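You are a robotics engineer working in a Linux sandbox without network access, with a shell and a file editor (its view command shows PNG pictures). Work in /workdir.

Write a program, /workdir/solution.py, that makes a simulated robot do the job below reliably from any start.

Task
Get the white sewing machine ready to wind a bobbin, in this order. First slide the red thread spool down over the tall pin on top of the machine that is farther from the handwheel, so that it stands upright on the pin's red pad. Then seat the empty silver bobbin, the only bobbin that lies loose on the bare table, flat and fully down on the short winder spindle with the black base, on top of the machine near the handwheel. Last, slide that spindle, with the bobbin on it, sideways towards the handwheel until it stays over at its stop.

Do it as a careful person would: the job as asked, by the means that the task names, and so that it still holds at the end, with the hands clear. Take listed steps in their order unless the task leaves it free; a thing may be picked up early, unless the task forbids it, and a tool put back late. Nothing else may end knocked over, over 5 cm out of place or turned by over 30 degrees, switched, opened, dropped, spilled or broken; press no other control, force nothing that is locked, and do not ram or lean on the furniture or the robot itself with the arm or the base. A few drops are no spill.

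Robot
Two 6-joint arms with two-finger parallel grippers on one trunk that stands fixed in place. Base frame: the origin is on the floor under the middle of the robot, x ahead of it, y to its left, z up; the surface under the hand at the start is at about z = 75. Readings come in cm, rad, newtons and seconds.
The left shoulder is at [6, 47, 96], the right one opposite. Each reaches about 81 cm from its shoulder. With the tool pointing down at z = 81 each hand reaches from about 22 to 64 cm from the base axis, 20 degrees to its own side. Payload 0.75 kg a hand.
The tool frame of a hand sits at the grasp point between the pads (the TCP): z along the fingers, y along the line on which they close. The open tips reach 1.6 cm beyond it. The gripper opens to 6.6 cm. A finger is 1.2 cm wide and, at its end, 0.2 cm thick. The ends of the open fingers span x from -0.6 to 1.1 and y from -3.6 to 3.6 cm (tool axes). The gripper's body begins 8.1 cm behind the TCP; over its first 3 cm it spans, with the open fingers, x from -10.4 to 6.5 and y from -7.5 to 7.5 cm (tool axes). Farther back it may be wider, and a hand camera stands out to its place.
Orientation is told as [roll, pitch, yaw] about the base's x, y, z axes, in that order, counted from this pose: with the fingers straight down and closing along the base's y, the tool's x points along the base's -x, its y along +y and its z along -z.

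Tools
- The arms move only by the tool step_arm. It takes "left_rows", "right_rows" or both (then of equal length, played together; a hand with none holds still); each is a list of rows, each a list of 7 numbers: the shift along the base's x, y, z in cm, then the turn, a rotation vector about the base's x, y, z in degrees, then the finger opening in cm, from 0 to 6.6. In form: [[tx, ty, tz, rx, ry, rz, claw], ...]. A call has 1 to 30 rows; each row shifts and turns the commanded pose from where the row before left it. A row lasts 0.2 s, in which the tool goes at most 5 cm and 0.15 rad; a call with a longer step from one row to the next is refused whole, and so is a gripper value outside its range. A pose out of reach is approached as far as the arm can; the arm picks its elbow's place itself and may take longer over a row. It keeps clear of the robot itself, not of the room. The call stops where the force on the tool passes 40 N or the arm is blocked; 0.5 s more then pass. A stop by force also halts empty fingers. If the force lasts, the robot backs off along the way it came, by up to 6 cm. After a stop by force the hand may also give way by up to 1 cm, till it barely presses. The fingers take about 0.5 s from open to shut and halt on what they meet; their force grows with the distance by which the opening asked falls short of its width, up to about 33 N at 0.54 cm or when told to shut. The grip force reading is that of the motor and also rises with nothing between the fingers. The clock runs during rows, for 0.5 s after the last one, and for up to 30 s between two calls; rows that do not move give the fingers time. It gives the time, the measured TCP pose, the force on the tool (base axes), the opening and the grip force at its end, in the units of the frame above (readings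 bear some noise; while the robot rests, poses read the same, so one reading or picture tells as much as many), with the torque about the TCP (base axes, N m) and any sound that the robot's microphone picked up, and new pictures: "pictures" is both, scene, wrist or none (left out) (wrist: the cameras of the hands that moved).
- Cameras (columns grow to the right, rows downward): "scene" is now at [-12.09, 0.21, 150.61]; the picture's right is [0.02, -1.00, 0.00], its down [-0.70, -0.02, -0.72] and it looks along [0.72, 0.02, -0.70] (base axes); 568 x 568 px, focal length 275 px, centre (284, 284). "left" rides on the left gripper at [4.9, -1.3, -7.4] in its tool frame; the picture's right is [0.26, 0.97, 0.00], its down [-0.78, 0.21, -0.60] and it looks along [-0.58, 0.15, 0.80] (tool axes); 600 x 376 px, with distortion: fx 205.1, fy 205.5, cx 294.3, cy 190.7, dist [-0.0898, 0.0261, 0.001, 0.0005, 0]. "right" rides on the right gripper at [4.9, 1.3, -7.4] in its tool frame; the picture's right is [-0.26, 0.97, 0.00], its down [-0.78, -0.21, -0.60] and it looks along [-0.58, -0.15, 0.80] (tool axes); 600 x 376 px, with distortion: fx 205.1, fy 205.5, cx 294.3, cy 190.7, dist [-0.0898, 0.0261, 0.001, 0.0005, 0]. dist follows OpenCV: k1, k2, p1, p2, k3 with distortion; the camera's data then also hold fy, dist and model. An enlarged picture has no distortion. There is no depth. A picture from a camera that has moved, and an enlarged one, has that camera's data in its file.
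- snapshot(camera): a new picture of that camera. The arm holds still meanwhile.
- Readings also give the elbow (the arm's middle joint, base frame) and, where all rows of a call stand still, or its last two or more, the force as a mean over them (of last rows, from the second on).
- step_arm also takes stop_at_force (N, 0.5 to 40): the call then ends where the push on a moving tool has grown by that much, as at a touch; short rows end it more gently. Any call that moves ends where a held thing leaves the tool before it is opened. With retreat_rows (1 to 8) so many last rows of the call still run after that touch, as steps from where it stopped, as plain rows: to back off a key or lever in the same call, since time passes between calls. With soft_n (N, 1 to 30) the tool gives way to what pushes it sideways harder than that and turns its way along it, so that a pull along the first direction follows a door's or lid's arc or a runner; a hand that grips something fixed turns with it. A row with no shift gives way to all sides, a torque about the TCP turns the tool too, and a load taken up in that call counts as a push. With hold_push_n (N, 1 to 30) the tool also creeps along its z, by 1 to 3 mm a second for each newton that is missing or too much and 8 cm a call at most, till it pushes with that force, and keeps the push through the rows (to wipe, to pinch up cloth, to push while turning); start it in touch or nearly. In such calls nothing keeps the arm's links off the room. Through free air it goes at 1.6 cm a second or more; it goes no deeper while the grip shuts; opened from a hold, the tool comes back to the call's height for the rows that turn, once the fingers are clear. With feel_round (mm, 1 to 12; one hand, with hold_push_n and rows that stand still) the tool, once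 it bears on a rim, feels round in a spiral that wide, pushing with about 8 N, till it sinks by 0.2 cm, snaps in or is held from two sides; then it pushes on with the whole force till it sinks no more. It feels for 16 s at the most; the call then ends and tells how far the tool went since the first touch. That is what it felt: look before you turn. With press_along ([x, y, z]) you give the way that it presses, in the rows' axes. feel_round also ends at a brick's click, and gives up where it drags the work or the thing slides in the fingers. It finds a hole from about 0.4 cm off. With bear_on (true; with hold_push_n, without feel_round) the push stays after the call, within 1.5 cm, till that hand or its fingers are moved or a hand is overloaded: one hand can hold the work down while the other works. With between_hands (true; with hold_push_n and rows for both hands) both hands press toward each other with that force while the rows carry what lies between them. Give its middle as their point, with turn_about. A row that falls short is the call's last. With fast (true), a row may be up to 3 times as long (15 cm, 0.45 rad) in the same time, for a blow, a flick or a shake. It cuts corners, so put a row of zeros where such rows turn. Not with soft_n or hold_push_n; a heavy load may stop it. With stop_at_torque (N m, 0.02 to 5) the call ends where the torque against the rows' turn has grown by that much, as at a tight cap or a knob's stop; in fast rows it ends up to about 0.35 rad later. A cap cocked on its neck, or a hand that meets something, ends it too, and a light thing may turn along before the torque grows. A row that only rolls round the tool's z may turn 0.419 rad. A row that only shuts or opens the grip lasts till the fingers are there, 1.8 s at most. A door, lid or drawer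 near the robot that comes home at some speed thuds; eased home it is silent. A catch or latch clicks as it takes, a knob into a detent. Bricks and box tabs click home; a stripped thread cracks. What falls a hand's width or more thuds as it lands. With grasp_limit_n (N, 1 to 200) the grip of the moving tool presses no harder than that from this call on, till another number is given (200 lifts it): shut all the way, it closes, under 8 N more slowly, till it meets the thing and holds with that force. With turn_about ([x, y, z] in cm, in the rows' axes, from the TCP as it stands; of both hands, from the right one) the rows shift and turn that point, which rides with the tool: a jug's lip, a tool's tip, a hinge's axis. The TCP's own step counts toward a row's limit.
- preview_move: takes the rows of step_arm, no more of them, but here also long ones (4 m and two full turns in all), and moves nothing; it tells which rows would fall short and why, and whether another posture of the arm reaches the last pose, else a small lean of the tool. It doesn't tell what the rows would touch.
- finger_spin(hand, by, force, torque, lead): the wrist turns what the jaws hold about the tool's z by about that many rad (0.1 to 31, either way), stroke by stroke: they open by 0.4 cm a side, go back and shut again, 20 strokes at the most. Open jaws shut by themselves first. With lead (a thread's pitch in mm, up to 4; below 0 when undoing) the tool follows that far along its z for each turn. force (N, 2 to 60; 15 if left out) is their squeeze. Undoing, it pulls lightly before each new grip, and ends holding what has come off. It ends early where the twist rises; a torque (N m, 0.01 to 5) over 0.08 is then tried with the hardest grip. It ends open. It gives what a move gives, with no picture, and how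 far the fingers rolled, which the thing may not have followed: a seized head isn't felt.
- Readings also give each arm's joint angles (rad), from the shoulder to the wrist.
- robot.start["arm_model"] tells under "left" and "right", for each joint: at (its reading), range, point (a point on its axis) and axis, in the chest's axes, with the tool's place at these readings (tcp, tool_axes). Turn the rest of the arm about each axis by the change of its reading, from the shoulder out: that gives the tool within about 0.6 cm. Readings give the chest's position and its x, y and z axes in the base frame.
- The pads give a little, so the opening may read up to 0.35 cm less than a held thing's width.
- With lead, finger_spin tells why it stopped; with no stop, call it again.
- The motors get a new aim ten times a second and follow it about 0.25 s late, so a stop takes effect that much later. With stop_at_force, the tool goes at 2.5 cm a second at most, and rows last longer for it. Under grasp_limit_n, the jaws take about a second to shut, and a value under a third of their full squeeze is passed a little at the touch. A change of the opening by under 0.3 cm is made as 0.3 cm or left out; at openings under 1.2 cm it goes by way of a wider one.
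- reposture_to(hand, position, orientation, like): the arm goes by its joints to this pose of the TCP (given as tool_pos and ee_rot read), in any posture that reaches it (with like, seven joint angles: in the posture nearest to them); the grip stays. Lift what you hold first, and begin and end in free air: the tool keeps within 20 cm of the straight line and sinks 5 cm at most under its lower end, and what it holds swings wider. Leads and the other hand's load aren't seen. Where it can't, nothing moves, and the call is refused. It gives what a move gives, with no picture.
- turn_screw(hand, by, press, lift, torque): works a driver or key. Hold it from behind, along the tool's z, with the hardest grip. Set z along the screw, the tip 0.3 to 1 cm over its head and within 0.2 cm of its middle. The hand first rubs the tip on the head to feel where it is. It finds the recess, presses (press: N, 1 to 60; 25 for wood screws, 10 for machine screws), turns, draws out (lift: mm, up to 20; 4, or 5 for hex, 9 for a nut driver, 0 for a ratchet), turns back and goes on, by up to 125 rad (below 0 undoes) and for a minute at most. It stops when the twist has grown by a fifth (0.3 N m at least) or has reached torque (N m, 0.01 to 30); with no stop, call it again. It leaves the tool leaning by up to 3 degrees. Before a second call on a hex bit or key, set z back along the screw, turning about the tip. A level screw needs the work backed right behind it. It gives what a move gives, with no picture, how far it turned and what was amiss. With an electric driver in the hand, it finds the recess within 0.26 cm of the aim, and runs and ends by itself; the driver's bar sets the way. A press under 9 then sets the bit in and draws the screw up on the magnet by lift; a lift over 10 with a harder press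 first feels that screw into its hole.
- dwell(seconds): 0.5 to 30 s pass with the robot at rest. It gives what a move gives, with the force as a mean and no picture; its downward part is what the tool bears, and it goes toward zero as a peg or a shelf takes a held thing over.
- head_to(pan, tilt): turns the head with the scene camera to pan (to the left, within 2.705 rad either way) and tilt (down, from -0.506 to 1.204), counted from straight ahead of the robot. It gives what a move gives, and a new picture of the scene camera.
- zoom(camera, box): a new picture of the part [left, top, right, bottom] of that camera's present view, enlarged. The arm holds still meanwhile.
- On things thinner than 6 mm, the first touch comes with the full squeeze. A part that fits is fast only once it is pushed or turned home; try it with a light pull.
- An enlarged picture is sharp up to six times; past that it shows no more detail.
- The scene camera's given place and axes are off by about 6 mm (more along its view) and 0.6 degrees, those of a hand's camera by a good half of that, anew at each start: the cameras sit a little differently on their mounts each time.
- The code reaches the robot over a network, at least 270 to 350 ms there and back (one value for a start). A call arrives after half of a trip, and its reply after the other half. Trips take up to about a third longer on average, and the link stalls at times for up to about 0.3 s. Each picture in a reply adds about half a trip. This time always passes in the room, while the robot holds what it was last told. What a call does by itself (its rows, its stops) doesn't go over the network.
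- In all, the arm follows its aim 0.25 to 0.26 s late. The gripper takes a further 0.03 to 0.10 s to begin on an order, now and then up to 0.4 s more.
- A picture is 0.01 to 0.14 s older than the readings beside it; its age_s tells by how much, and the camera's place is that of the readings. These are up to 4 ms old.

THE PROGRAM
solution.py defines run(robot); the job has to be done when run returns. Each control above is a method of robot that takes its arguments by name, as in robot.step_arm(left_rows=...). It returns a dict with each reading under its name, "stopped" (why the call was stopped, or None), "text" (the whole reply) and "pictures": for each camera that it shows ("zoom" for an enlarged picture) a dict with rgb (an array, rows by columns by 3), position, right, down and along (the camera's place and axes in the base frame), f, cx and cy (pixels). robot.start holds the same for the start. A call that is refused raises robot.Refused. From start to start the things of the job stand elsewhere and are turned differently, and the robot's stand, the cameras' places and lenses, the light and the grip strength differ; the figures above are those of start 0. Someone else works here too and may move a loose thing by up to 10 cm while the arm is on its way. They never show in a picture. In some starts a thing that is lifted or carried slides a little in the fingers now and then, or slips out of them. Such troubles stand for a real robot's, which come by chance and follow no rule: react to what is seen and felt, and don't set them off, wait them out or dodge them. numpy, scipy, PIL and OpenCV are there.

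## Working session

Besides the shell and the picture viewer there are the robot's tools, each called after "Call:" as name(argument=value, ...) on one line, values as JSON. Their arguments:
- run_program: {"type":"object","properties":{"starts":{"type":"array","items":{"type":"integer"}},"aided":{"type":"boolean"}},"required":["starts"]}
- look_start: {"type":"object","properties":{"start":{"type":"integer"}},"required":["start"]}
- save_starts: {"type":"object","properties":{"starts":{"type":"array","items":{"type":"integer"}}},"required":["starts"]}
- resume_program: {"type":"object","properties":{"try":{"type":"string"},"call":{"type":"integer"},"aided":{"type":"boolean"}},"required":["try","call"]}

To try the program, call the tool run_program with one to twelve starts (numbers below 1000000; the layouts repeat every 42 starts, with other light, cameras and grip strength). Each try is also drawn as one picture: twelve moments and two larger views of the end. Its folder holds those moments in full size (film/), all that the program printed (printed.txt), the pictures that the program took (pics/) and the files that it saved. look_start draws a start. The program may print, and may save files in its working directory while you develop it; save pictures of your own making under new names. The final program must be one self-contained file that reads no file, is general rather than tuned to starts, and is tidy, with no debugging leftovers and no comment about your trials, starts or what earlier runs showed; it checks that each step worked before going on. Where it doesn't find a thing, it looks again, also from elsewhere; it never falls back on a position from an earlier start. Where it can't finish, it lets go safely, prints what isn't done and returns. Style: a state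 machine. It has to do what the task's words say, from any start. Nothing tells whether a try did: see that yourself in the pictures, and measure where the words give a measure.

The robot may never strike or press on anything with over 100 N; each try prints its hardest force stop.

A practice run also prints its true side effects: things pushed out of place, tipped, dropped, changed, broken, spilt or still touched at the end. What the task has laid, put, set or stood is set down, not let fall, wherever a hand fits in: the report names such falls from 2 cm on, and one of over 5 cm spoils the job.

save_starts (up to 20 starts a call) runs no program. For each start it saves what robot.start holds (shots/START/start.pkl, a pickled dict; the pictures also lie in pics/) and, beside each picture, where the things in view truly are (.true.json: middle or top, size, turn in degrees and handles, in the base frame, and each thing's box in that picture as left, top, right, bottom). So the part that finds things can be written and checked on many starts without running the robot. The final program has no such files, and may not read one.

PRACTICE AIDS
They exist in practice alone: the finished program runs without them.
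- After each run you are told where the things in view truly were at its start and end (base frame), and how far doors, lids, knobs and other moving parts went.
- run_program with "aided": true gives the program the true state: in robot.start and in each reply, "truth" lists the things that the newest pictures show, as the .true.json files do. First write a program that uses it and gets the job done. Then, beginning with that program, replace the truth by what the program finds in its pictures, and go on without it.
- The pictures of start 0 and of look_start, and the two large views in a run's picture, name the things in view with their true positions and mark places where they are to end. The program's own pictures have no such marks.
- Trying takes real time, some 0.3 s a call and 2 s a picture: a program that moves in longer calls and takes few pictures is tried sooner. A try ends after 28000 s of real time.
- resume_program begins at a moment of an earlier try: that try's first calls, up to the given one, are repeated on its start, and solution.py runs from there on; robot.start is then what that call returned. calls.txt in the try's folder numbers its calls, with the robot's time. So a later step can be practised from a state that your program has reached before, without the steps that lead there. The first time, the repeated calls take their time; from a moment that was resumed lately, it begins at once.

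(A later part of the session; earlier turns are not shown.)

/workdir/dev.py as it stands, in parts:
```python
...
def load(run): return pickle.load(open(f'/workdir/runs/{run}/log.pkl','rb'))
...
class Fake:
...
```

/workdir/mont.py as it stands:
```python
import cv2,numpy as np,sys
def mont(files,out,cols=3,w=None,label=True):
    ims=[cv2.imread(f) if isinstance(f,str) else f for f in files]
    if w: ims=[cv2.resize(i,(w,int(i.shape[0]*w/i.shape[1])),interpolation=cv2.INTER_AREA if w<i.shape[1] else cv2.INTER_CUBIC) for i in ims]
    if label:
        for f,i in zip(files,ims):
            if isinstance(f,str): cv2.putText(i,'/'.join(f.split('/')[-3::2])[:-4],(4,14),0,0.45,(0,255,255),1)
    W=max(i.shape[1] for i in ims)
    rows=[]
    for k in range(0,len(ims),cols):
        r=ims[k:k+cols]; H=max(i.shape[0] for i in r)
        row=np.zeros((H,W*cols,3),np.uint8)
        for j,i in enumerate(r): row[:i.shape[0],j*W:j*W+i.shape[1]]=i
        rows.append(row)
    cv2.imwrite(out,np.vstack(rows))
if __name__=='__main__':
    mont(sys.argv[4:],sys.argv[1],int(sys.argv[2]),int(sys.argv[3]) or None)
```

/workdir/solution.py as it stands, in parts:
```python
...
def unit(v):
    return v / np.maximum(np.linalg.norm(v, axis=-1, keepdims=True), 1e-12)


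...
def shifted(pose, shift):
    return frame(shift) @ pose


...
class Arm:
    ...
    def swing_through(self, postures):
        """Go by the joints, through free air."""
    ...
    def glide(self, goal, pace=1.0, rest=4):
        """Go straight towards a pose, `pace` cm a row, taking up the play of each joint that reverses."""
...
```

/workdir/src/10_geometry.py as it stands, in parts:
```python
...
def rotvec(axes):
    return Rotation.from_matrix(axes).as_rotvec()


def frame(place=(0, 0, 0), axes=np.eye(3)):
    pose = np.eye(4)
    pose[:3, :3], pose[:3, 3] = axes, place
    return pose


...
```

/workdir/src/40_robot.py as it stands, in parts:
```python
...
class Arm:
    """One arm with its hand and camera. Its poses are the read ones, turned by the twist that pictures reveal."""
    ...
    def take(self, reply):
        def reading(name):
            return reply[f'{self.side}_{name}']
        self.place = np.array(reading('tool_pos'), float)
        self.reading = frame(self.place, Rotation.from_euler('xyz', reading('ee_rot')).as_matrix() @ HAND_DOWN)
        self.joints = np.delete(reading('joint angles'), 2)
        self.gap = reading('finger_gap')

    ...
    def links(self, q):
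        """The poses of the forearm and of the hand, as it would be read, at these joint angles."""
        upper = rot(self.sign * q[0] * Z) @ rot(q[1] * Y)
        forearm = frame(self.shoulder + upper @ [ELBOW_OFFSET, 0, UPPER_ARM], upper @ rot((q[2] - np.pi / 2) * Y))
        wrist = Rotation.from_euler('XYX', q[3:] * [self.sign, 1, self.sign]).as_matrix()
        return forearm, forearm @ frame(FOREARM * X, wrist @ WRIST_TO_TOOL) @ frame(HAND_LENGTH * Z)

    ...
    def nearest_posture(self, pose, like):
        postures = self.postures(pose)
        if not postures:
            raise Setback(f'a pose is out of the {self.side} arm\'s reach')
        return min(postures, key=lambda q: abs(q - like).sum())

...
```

View /workdir/view/a.png

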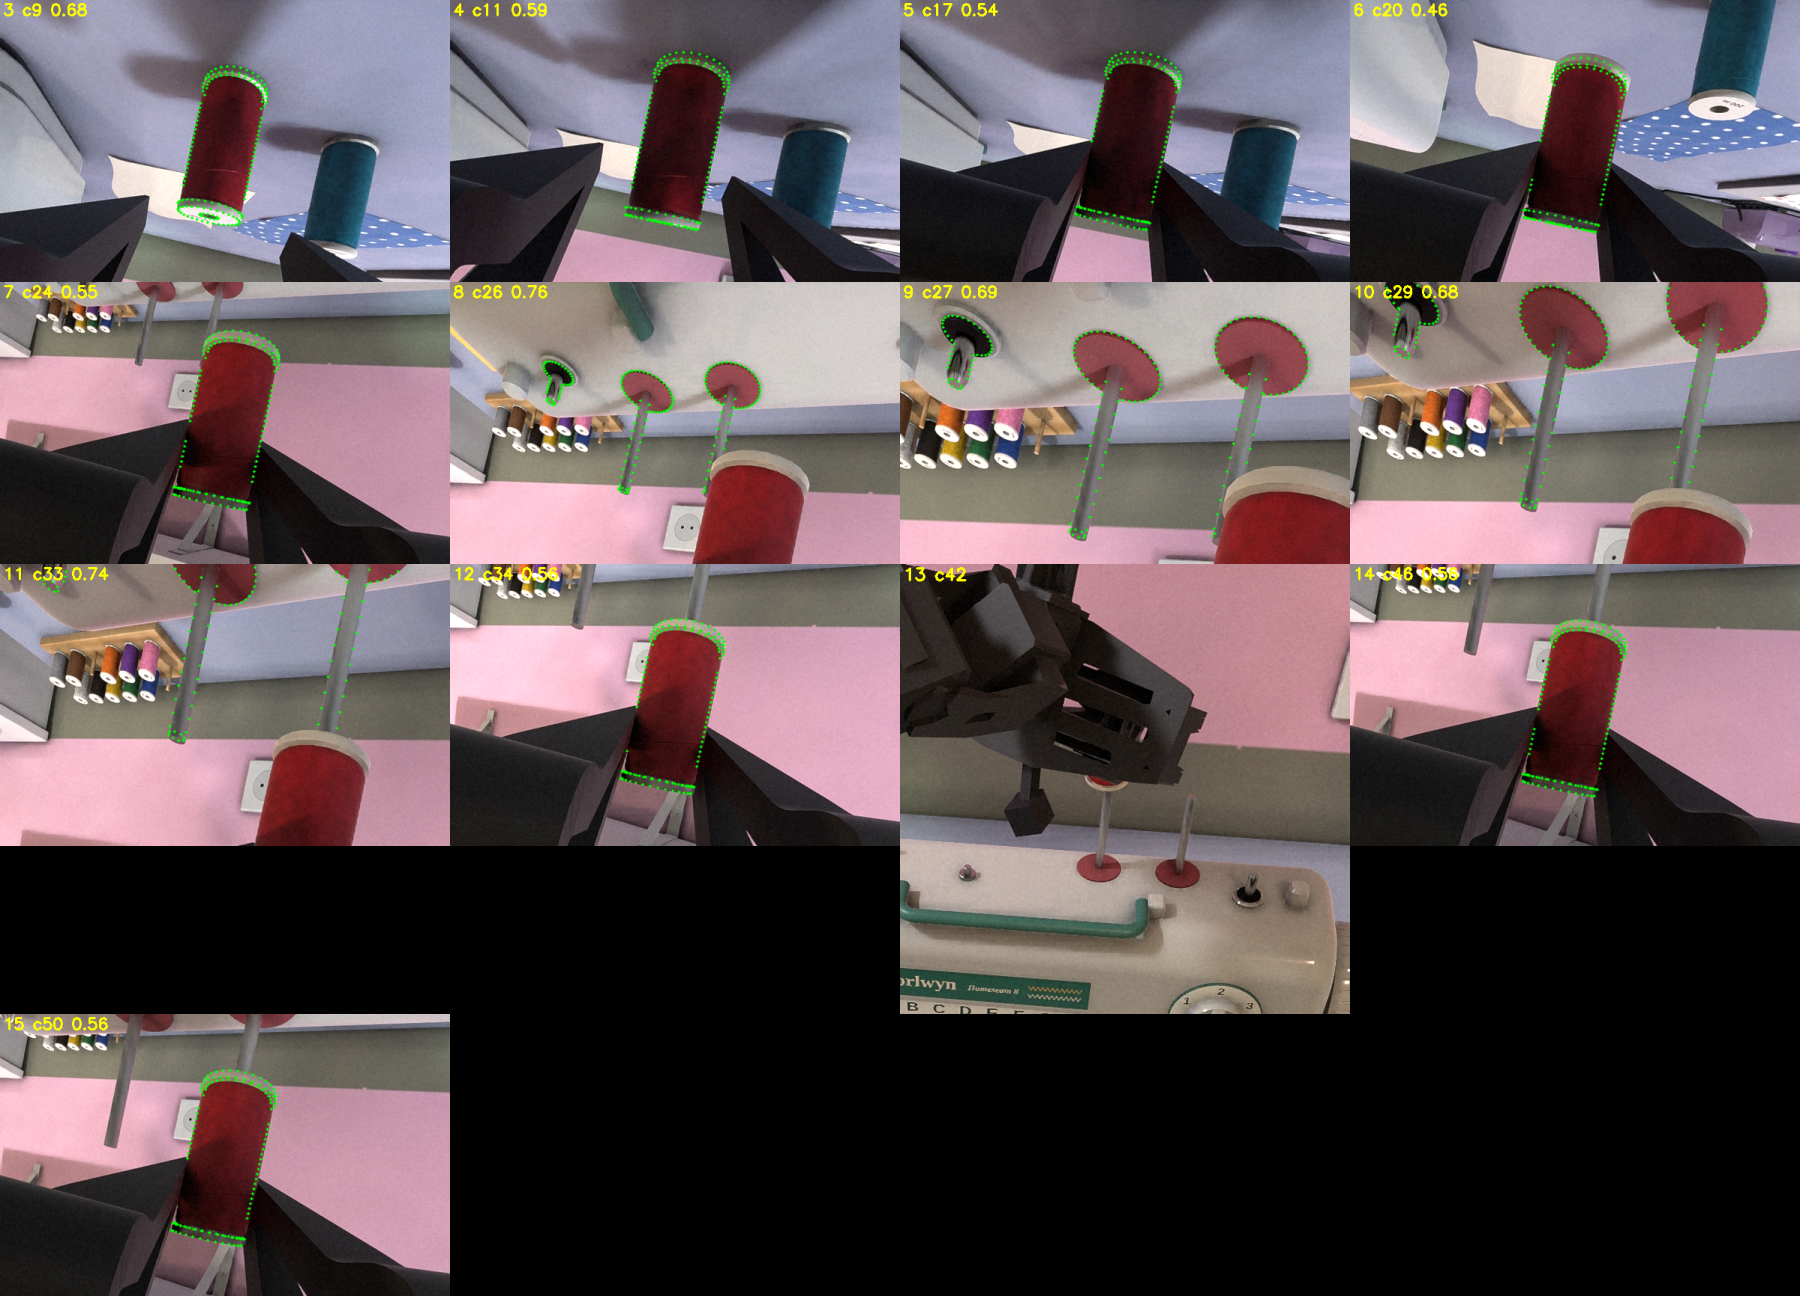

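```bash
cd /workdir && cat > t5.py <<'E'
from dev import *
def jac(a,q,back=0):
    f=lambda q:a.links(q)[1]@frame(-back*Z)
    T=f(q); J=[]
    for k in range(6):
        U=f(q+1e-5*np.eye(6)[k]); J.append(np.append((U-T)[:3,3]/100,rotvec(U[:3,:3]@T[:3,:3].T))/1e-5)
    return np.array(J).T
if __name__=='__main__':
  st=pickle.load(open('shots/1/start.pkl','rb')); a=Arm(Fake(st),'left')
  D=load('015_start1'); aim=a.reading.copy(); q0=a.joints
  for i,(n,kw,r) in enumerate(D['log']):
    if n=='step_arm':
        a.take(r); q=a.nearest_posture(a.reading,a.joints); F=np.array(r['left_force']); M=np.array(r['left_wrist_torque'])
        print(i+1,q[1:3].round(2),'dq',((q-q0)*1000).round(0)[:3],(jac(a,q,20)[:3,:3].T@F).round(2),(jac(a,q)[3:,3:].T@M).round(2),round(np.linalg.norm(F))); q0=q
E
python3 t5.py
```

```text
1 [-0.67  1.91] dq [  -1. -334.  322.] [-0.19  1.51 -2.52] [0.12 0.43 0.  ] 15
3 [-0.67  1.91] dq [ 3. -4.  4.] [-0.26  1.53 -2.12] [ 0.09  0.41 -0.  ] 13
4 [-0.16  2.62] dq [1200.  513.  712.] [-0.7  -1.13 -1.6 ] [-0.11  0.36 -0.07] 7
5 [-0.1   2.73] dq [ 80.  59. 111.] [-0.64 -1.19 -0.69] [-0.1   0.48 -0.09] 8
8 [0.3  2.68] dq [-206.  407.  -50.] [ 0.11 -1.74  1.97] [0.1  0.46 0.03] 13
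10 [0.43 2.61] dq [-104.  131.  -70.] [ 0.14 -1.47  1.38] [ 0.01  0.46 -0.04] 10
12 [0.45 2.61] dq [ 5. 16. -1.] [-0.19 -1.6   1.16] [-0.1   0.5  -0.09] 10
13 [0.45 2.61] dq [-11.   3.   1.] [ 0.26 -1.22 -0.98] [ 0.03 -0.1  -0.  ] 6
14 [0.46 2.61] dq [14.  3.  0.] [-0.21 -1.47 -0.67] [-0.1  -0.01 -0.02] 7
15 [0.46 2.61] dq [-10.   0.   1.] [-0.16  0.89 -1.13] [-0.09 -0.01 -0.05] 7
16 [0.46 2.61] dq [-0. -0.  2.] [-0.39 -0.1  -1.17] [-0.08  0.1  -0.01] 4
19 [0.17 2.64] dq [   1. -285.   26.] [ 0.12  2.89 -1.57] [-0.09 -0.38 -0.01] 17
22 [-0.21  1.75] dq [  66. -379. -896.] [ 0.82 -2.67  1.75] [ 0.07 -0.38  0.06] 16
23 [0.18 1.24] dq [  75.  388. -505.] [-0.1 -1.7  2.5] [ 0.15 -0.36  0.05] 22
28 [0.32 1.12] dq [ -43.  139. -123.] [ 0.12 -2.44  1.83] [0.17 0.47 0.15] 23
30 [0.4  1.04] dq [-31.  81. -79.] [ 0.47 -2.62  1.69] [-0.1   0.45 -0.05] 25
31 [0.41 1.02] dq [ -2.   8. -15.] [-0.05 -1.17  2.27] [-0.08 -0.35 -0.01] 24
32 [0.41 1.02] dq [ 3.  1. -6.] [-0.73 -2.2   2.03] [ 0.15 -0.38  0.1 ] 26
36 [0.41 1.05] dq [ 1.  1. 29.] [ 0.36  1.6  -2.3 ] [0.1  0.52 0.02] 25
37 [0.4  1.05] dq [-3. -7.  3.] [ 0.52  4.11 -1.49] [-0.16  0.46 -0.16] 29
38 [0.39 1.06] dq [  3. -15.  15.] [-0.    4.08 -1.2 ] [-0.05  0.3  -0.  ] 26
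39 [0.39 1.06] dq [-0. -2. -1.] [0.34 1.39 2.21] [-0.1  -0.3  -0.05] 12
40 [0.39 1.04] dq [  0.   1. -19.] [-0.15 -1.08  1.97] [ 0.13 -0.43  0.11] 20
41 [0.39 1.06] dq [-1. -1. 14.] [ 0.28 -1.89 -1.74] [0.13 0.4  0.1 ] 7
43 [0.39 1.12] dq [-1.  1. 57.] [-0.11 -1.7  -0.44] [ 0.11 -0.38  0.07] 4
44 [0.39 1.11] dq [ 1.  2. -7.] [-0.67 -0.1   1.99] [ 0.13 -0.36  0.11] 15
45 [0.39 1.1 ] dq [ 1. -1. -7.] [-0.71  1.95  2.84] [-0.09 -0.46  0.  ] 15
48 [0.39 1.17] dq [-2. -0. 68.] [ 0.13  2.59 -1.93] [0.09 0.43 0.05] 23
49 [0.39 1.16] dq [  2.  -1. -11.] [-1.4   5.4   1.73] [0.11 0.2  0.16] 12
52 [0.39 1.21] dq [-3. -3. 56.] [-0.19  4.39 -2.23] [0.03 0.33 0.04] 31
53 [0.38 1.22] dq [ 2. -2.  7.] [-0.29  1.1  -0.91] [0.13 0.41 0.09] 10
```

```bash
cd /workdir
cat > exp/e7.py <<'E'

def run(robot):
    arm = Arm(robot, 'left')
    for el in (1.0, 0.8, 0.62, 0.48):
        sh = 1.07 - el * 0.62
        q = np.array([0.1, sh, el, 0, 0.45 - (sh + el - np.pi / 2), 0])
        out = []
        def attempt(f):
            try: f(); out.append(str(round(np.linalg.norm(robot.last['left_force']))))
            except Setback as e: out.append('STOP')
        attempt(lambda: arm.swing_through([q]))
        p = arm.place.copy(); o = unit((p - arm.shoulder) * [1, 1, 0])
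        for d in (-o, -o, o, o, -Z, -Z, -Z, Z, Z, Z, -o * 3, o * 3):
            attempt(lambda: arm.glide(shifted(arm.pose, d * 0.6), 0.4))
        print(el, p, ' '.join(out), arm.joints[1:3])
E
cat src/[1-5]*.py exp/e7.py src/99_debug.py > solution.py
```

```text
(no output)
```

Call:
run_program(starts=[2,15], aided=true)

```text
start 2: the program ran to its end; ended at 112 s after 51 calls; force stops 5, the hardest at 40 N; side effects: none; picture: runs/016_start2/film.png
truly, at the start (base frame, cm): thread spool middle [33.9, 42.1, 77.4], turned -85.0 degrees; left spool pin top [45.1, 8.2, 104.6], turned -90.0 degrees; empty bobbin middle [32.2, -15.2, 75.6], turned -66.0 degrees; winder bobbin seat top [43.3, -0.4, 104.9], turned -90.0 degrees; tension dial middle [40.3, 26.4, 99.0], turned to 60.0 degrees (shut 0.0, open 160.0); take-up lever middle [39.6, 23.9, 98.6], slid to -0.0 (shut -5.0, open 3.0); carrying handle middle [39.6, 12.5, 105.0], turned to -0.0 degrees (shut 0.0, open 90.0); thread spool middle [36.0, 46.0, 77.4], turned -90.0 degrees; tailors chalk middle [28.3, -45.0, 75.3], turned -90.0 degrees; hemmer foot middle [41.5, 23.9, 83.3], turned -98.0 degrees; extension table middle [42.0, 24.5, 79.9], turned -90.0 degrees; button middle [46.5, -41.5, 75.2], turned -60.0 degrees; button middle [44.0, -35.5, 75.2], turned -30.0 degrees
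truly, at the end (base frame, cm): thread spool middle [33.9, 42.1, 77.4], turned -85.0 degrees; left spool pin top [45.1, 8.2, 104.6], turned -90.0 degrees; empty bobbin middle [32.2, -15.2, 75.6], turned -66.0 degrees; winder bobbin seat top [43.3, -0.4, 104.9], turned -90.0 degrees; iron plug middle [88.8, 72.0, 93.0], turned -90.0 degrees; tailors chalk middle [28.3, -45.0, 75.3], turned -90.0 degrees; tension dial middle [40.3, 26.4, 99.0], turned to 60.0 degrees (shut 0.0, open 160.0); calico scrap middle [54.2, 39.1, 75.1], its own corners [[45.5, 44.7, 75.0], [45.9, 34.1, 75.1], [62.5, 34.0, 75.3], [62.0, 44.5, 75.6]], 100% lying open; take-up lever middle [39.6, 23.9, 98.6], slid to -0.0 (shut -5.0, open 3.0); accessory tray middle [58.5, 21.5, 75.6], turned -87.0 degrees; button middle [46.5, -41.5, 75.2], turned -60.0 degrees; dotted cotton piece middle [53.6, 54.1, 75.1], its own corners [[44.5, 61.6, 75.1], [43.1, 50.0, 75.0], [62.3, 47.2, 75.0], [63.8, 58.8, 75.1]], 100% lying open; button middle [44.0, -35.5, 75.2], turned -30.0 degrees
truly, parts that move: tension dial turns from 0 (shut) to 160 (open) degrees: 60 at the start, 60 to 60 on the way, 60 at the end; take-up lever slides from -50 (shut) to 30 (open) mm: -0 at the start, -0 to -0 on the way, -0 at the end; carrying handle turns from 0 (shut) to 90 (open) degrees: -0 at the start, -0 to -0 on the way, -0 at the end
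1.0 [ 71.93  40.45 114.39] 26 31 30 23 27 17 22 21 15 22 23 28 27 [0.45 1.02]
0.8 [ 74.41  39.96 114.16] 32 35 33 30 32 25 22 29 20 25 30 34 24 [0.57 0.83]
   ! 28 step_arm {'stops so far': '1, the hardest at 40 N'}
   ! 29 step_arm {'stops so far': '1, the hardest at 40 N'}
   ! 30 step_arm {'stops so far': '1, the hardest at 40 N'}
   ! 31 step_arm {'stops so far': '1, the hardest at 40 N'}
   ! 32 step_arm {'stops so far': '1, the hardest at 40 N'}
   ! 33 step_arm {'stops so far': '1, the hardest at 40 N'}
   ! 34 step_arm {'stops so far': '1, the hardest at 40 N'}
   ! 35 step_arm {'stops so far': '1, the hardest at 40 N'}
   ! 36 step_arm {'stops so far': '1, the hardest at 40 N'}
   ! 37 step_arm {'stops so far': '1, the hardest at 40 N'}
   ! 38 step_arm {'stops so far': '1, the hardest at 40 N'}
   ! 39 step_arm {'stops so far': '1, the hardest at 40 N'}
0.62 [ 76.16  39.93 113.58] 36 STOP 38 35 37 30 33 29 22 23 29 35 36 [0.7  0.68]
   ! 40 step_arm {'stops so far': '1, the hardest at 40 N'}
   ! 41 step_arm {'stops so far': '2, the hardest at 40 N'}
   ! 42 step_arm {'stops so far': '3, the hardest at 40 N'}
   ! 43 step_arm {'stops so far': '3, the hardest at 40 N'}
   ! 44 step_arm {'stops so far': '3, the hardest at 40 N'}
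   ! 45 step_arm {'stops so far': '3, the hardest at 40 N'}
   ! 46 step_arm {'stops so far': '4, the hardest at 40 N'}
   ! 47 step_arm {'stops so far': '4, the hardest at 40 N'}
   ! 48 step_arm {'stops so far': '4, the hardest at 40 N'}
   ! 49 step_arm {'stops so far': '4, the hardest at 40 N'}
   ! 50 step_arm {'stops so far': '4, the hardest at 40 N'}
   ! 51 step_arm {'stops so far': '5, the hardest at 40 N'}
0.48 [ 77.4   39.86 114.52] 19 STOP STOP 37 25 36 STOP 34 27 28 23 STOP STOP [0.78 0.6 ]

start 15: the program ran to its end; ended at 114 s after 52 calls; force stops 0; side effects: none; picture: runs/016_start15/film.png
truly, at the start (base frame, cm): thread spool middle [31.2, 21.8, 77.4], turned -130.0 degrees; left spool pin top [50.1, -6.8, 104.6], turned -90.0 degrees; empty bobbin middle [37.7, -34.4, 75.6], turned 160.0 degrees; winder bobbin seat top [48.3, -15.4, 104.9], turned -90.0 degrees; handwheel middle [48.3, -22.1, 99.0], turned to -0.0 degrees (shut 0.0, open 360.0); length dial middle [42.9, -14.3, 99.3], turned to 110.0 degrees (shut 0.0, open 220.0); stubby screwdriver middle [33.0, 55.0, 76.6], turned -90.0 degrees; lint brush middle [25.0, 55.1, 75.3], turned -90.0 degrees; tension dial middle [45.3, 11.4, 99.0], turned to 60.0 degrees (shut 0.0, open 160.0); tailors chalk middle [33.3, -60.0, 75.3], turned -90.0 degrees; thread spool middle [41.0, 31.0, 77.4], turned -90.0 degrees; pattern dial middle [41.7, -14.3, 90.0], turned to 0.0 degrees (shut 0.0, open 280.0); take-up lever middle [44.6, 8.9, 98.6], slid to -0.0 (shut -5.0, open 3.0)
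truly, at the end (base frame, cm): thread spool middle [31.2, 21.8, 77.4], turned -130.0 degrees; left spool pin top [50.1, -6.8, 104.6], turned -90.0 degrees; empty bobbin middle [37.7, -34.4, 75.6], turned 160.0 degrees; winder bobbin seat top [48.3, -15.4, 104.9], turned -90.0 degrees; iron plug middle [93.8, 57.0, 93.0], turned -90.0 degrees; handwheel middle [48.3, -22.1, 99.0], turned to -0.0 degrees (shut 0.0, open 360.0); length dial middle [42.9, -14.3, 99.3], turned to 110.0 degrees (shut 0.0, open 220.0); iron cord middle [89.7, 61.3, 79.0]; dotted cotton piece middle [58.6, 39.1, 75.1], its own corners [[49.5, 46.6, 75.1], [48.1, 35.0, 75.0], [67.3, 32.2, 75.0], [68.8, 43.8, 75.1]], 100% lying open; tailors chalk middle [33.3, -60.0, 75.3], turned -90.0 degrees; pattern dial middle [41.7, -14.3, 90.0], turned to 0.0 degrees (shut 0.0, open 280.0); calico scrap middle [59.2, 24.1, 75.1], its own corners [[50.5, 29.7, 75.0], [50.9, 19.1, 75.1], [67.5, 19.0, 75.3], [67.0, 29.5, 75.6]], 100% lying open
truly, parts that move: handwheel turns from 0 (shut) to 360 (open) degrees: -0 at the start, -0 to -0 on the way, -0 at the end; length dial turns from 0 (shut) to 220 (open) degrees: 110 at the start, 110 to 110 on the way, 110 at the end; tension dial turns from 0 (shut) to 160 (open) degrees: 60 at the start, 60 to 60 on the way, 60 at the end; pattern dial turns from 0 (shut) to 280 (open) degrees: 0 at the start, 0 to 0 on the way, 0 at the end; take-up lever slides from -50 (shut) to 30 (open) mm: -0 at the start, -0 to -0 on the way, -0 at the end
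1.0 [ 71.78  40.6  114.54] 21 27 26 23 24 13 18 18 14 18 21 25 24 [0.45 1.03]
0.8 [ 74.5   40.08 114.27] 28 31 30 28 28 15 23 26 14 20 24 30 29 [0.57 0.84]
0.62 [ 76.27  39.94 113.67] 31 35 29 31 32 26 30 26 21 27 32 33 31 [0.67 0.68]
0.48 [ 77.46  39.74 113.  ] 32 37 36 32 32 30 39 38 15 27 33 35 32 [0.74 0.58]
```

```bash
cd /workdir && ls -la . src exp
```

```text
.:
total 120
drwxr-xr-x  9 agent agent  4096 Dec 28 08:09 .
drwxr-xr-x 22 root  root   4096 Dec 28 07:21 ..
-rw-r--r--  1 agent agent  2204 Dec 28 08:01 dev.py
drwxr-xr-x  2 agent agent  4096 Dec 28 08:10 exp
-rw-r--r--  1 agent agent   860 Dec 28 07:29 mont.py
drwxr-xr-x  2 agent agent  4096 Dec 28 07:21 pics
-rw-r--r--  1 agent agent  1030 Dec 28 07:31 reach.py
drwxr-xr-x 21 agent agent  4096 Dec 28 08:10 runs
drwxr-xr-x 48 agent agent  4096 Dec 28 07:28 shots
-rw-r--r--  1 agent agent 41681 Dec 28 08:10 solution.py
drwxr-xr-x  2 agent agent  4096 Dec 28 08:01 src
drwxr-xr-x  3 agent agent  4096 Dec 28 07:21 start0
-rw-r--r--  1 agent agent   994 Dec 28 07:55 t1.py
-rw-r--r--  1 agent agent   926 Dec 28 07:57 t2.py
-rw-r--r--  1 agent agent   980 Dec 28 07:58 t3.py
-rw-r--r--  1 agent agent  1215 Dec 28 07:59 t4.py
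-rw-r--r--  1 agent agent   758 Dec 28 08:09 t5.py
-rw-r--r--  1 agent agent   876 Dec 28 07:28 tools_list.py
drwxr-xr-x  2 agent agent  4096 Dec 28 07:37 view

exp:
total 64
drwxr-xr-x 2 agent agent 4096 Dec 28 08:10 .
drwxr-xr-x 9 agent agent 4096 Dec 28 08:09 ..
-rw-r--r-- 1 agent agent 1154 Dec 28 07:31 e1.py
-rw-r--r-- 1 agent agent 1737 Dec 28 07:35 e2.py
-rw-r--r-- 1 agent agent 1280 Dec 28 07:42 e3.py
-rw-r--r-- 1 agent agent 1167 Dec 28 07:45 e4.py
-rw-r--r-- 1 agent agent 1197 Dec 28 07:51 e5.py
-rw-r--r-- 1 agent agent  728 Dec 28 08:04 e6.py
-rw-r--r-- 1 agent agent  679 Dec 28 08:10 e7.py
-rw-r--r-- 1 agent agent 8327 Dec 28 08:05 j1.py
-rw-r--r-- 1 agent agent 1164 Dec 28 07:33 kin.py
-rw-r--r-- 1 agent agent 2826 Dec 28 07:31 lib.py
-rw-r--r-- 1 agent agent 4221 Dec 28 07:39 vis.py

src:
total 60
drwxr-xr-x 2 agent agent  4096 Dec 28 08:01 .
drwxr-xr-x 9 agent agent  4096 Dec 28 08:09 ..
-rw-r--r-- 1 agent agent  4106 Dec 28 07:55 10_geometry.py
-rw-r--r-- 1 agent agent 10900 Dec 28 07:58 20_vision.py
-rw-r--r-- 1 agent agent  4094 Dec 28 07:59 30_shapes.py
-rw-r--r-- 1 agent agent 12965 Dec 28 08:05 40_robot.py
-rw-r--r-- 1 agent agent  7053 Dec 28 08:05 50_planning.py
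-rw-r--r-- 1 agent agent  1884 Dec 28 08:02 99_debug.py
```

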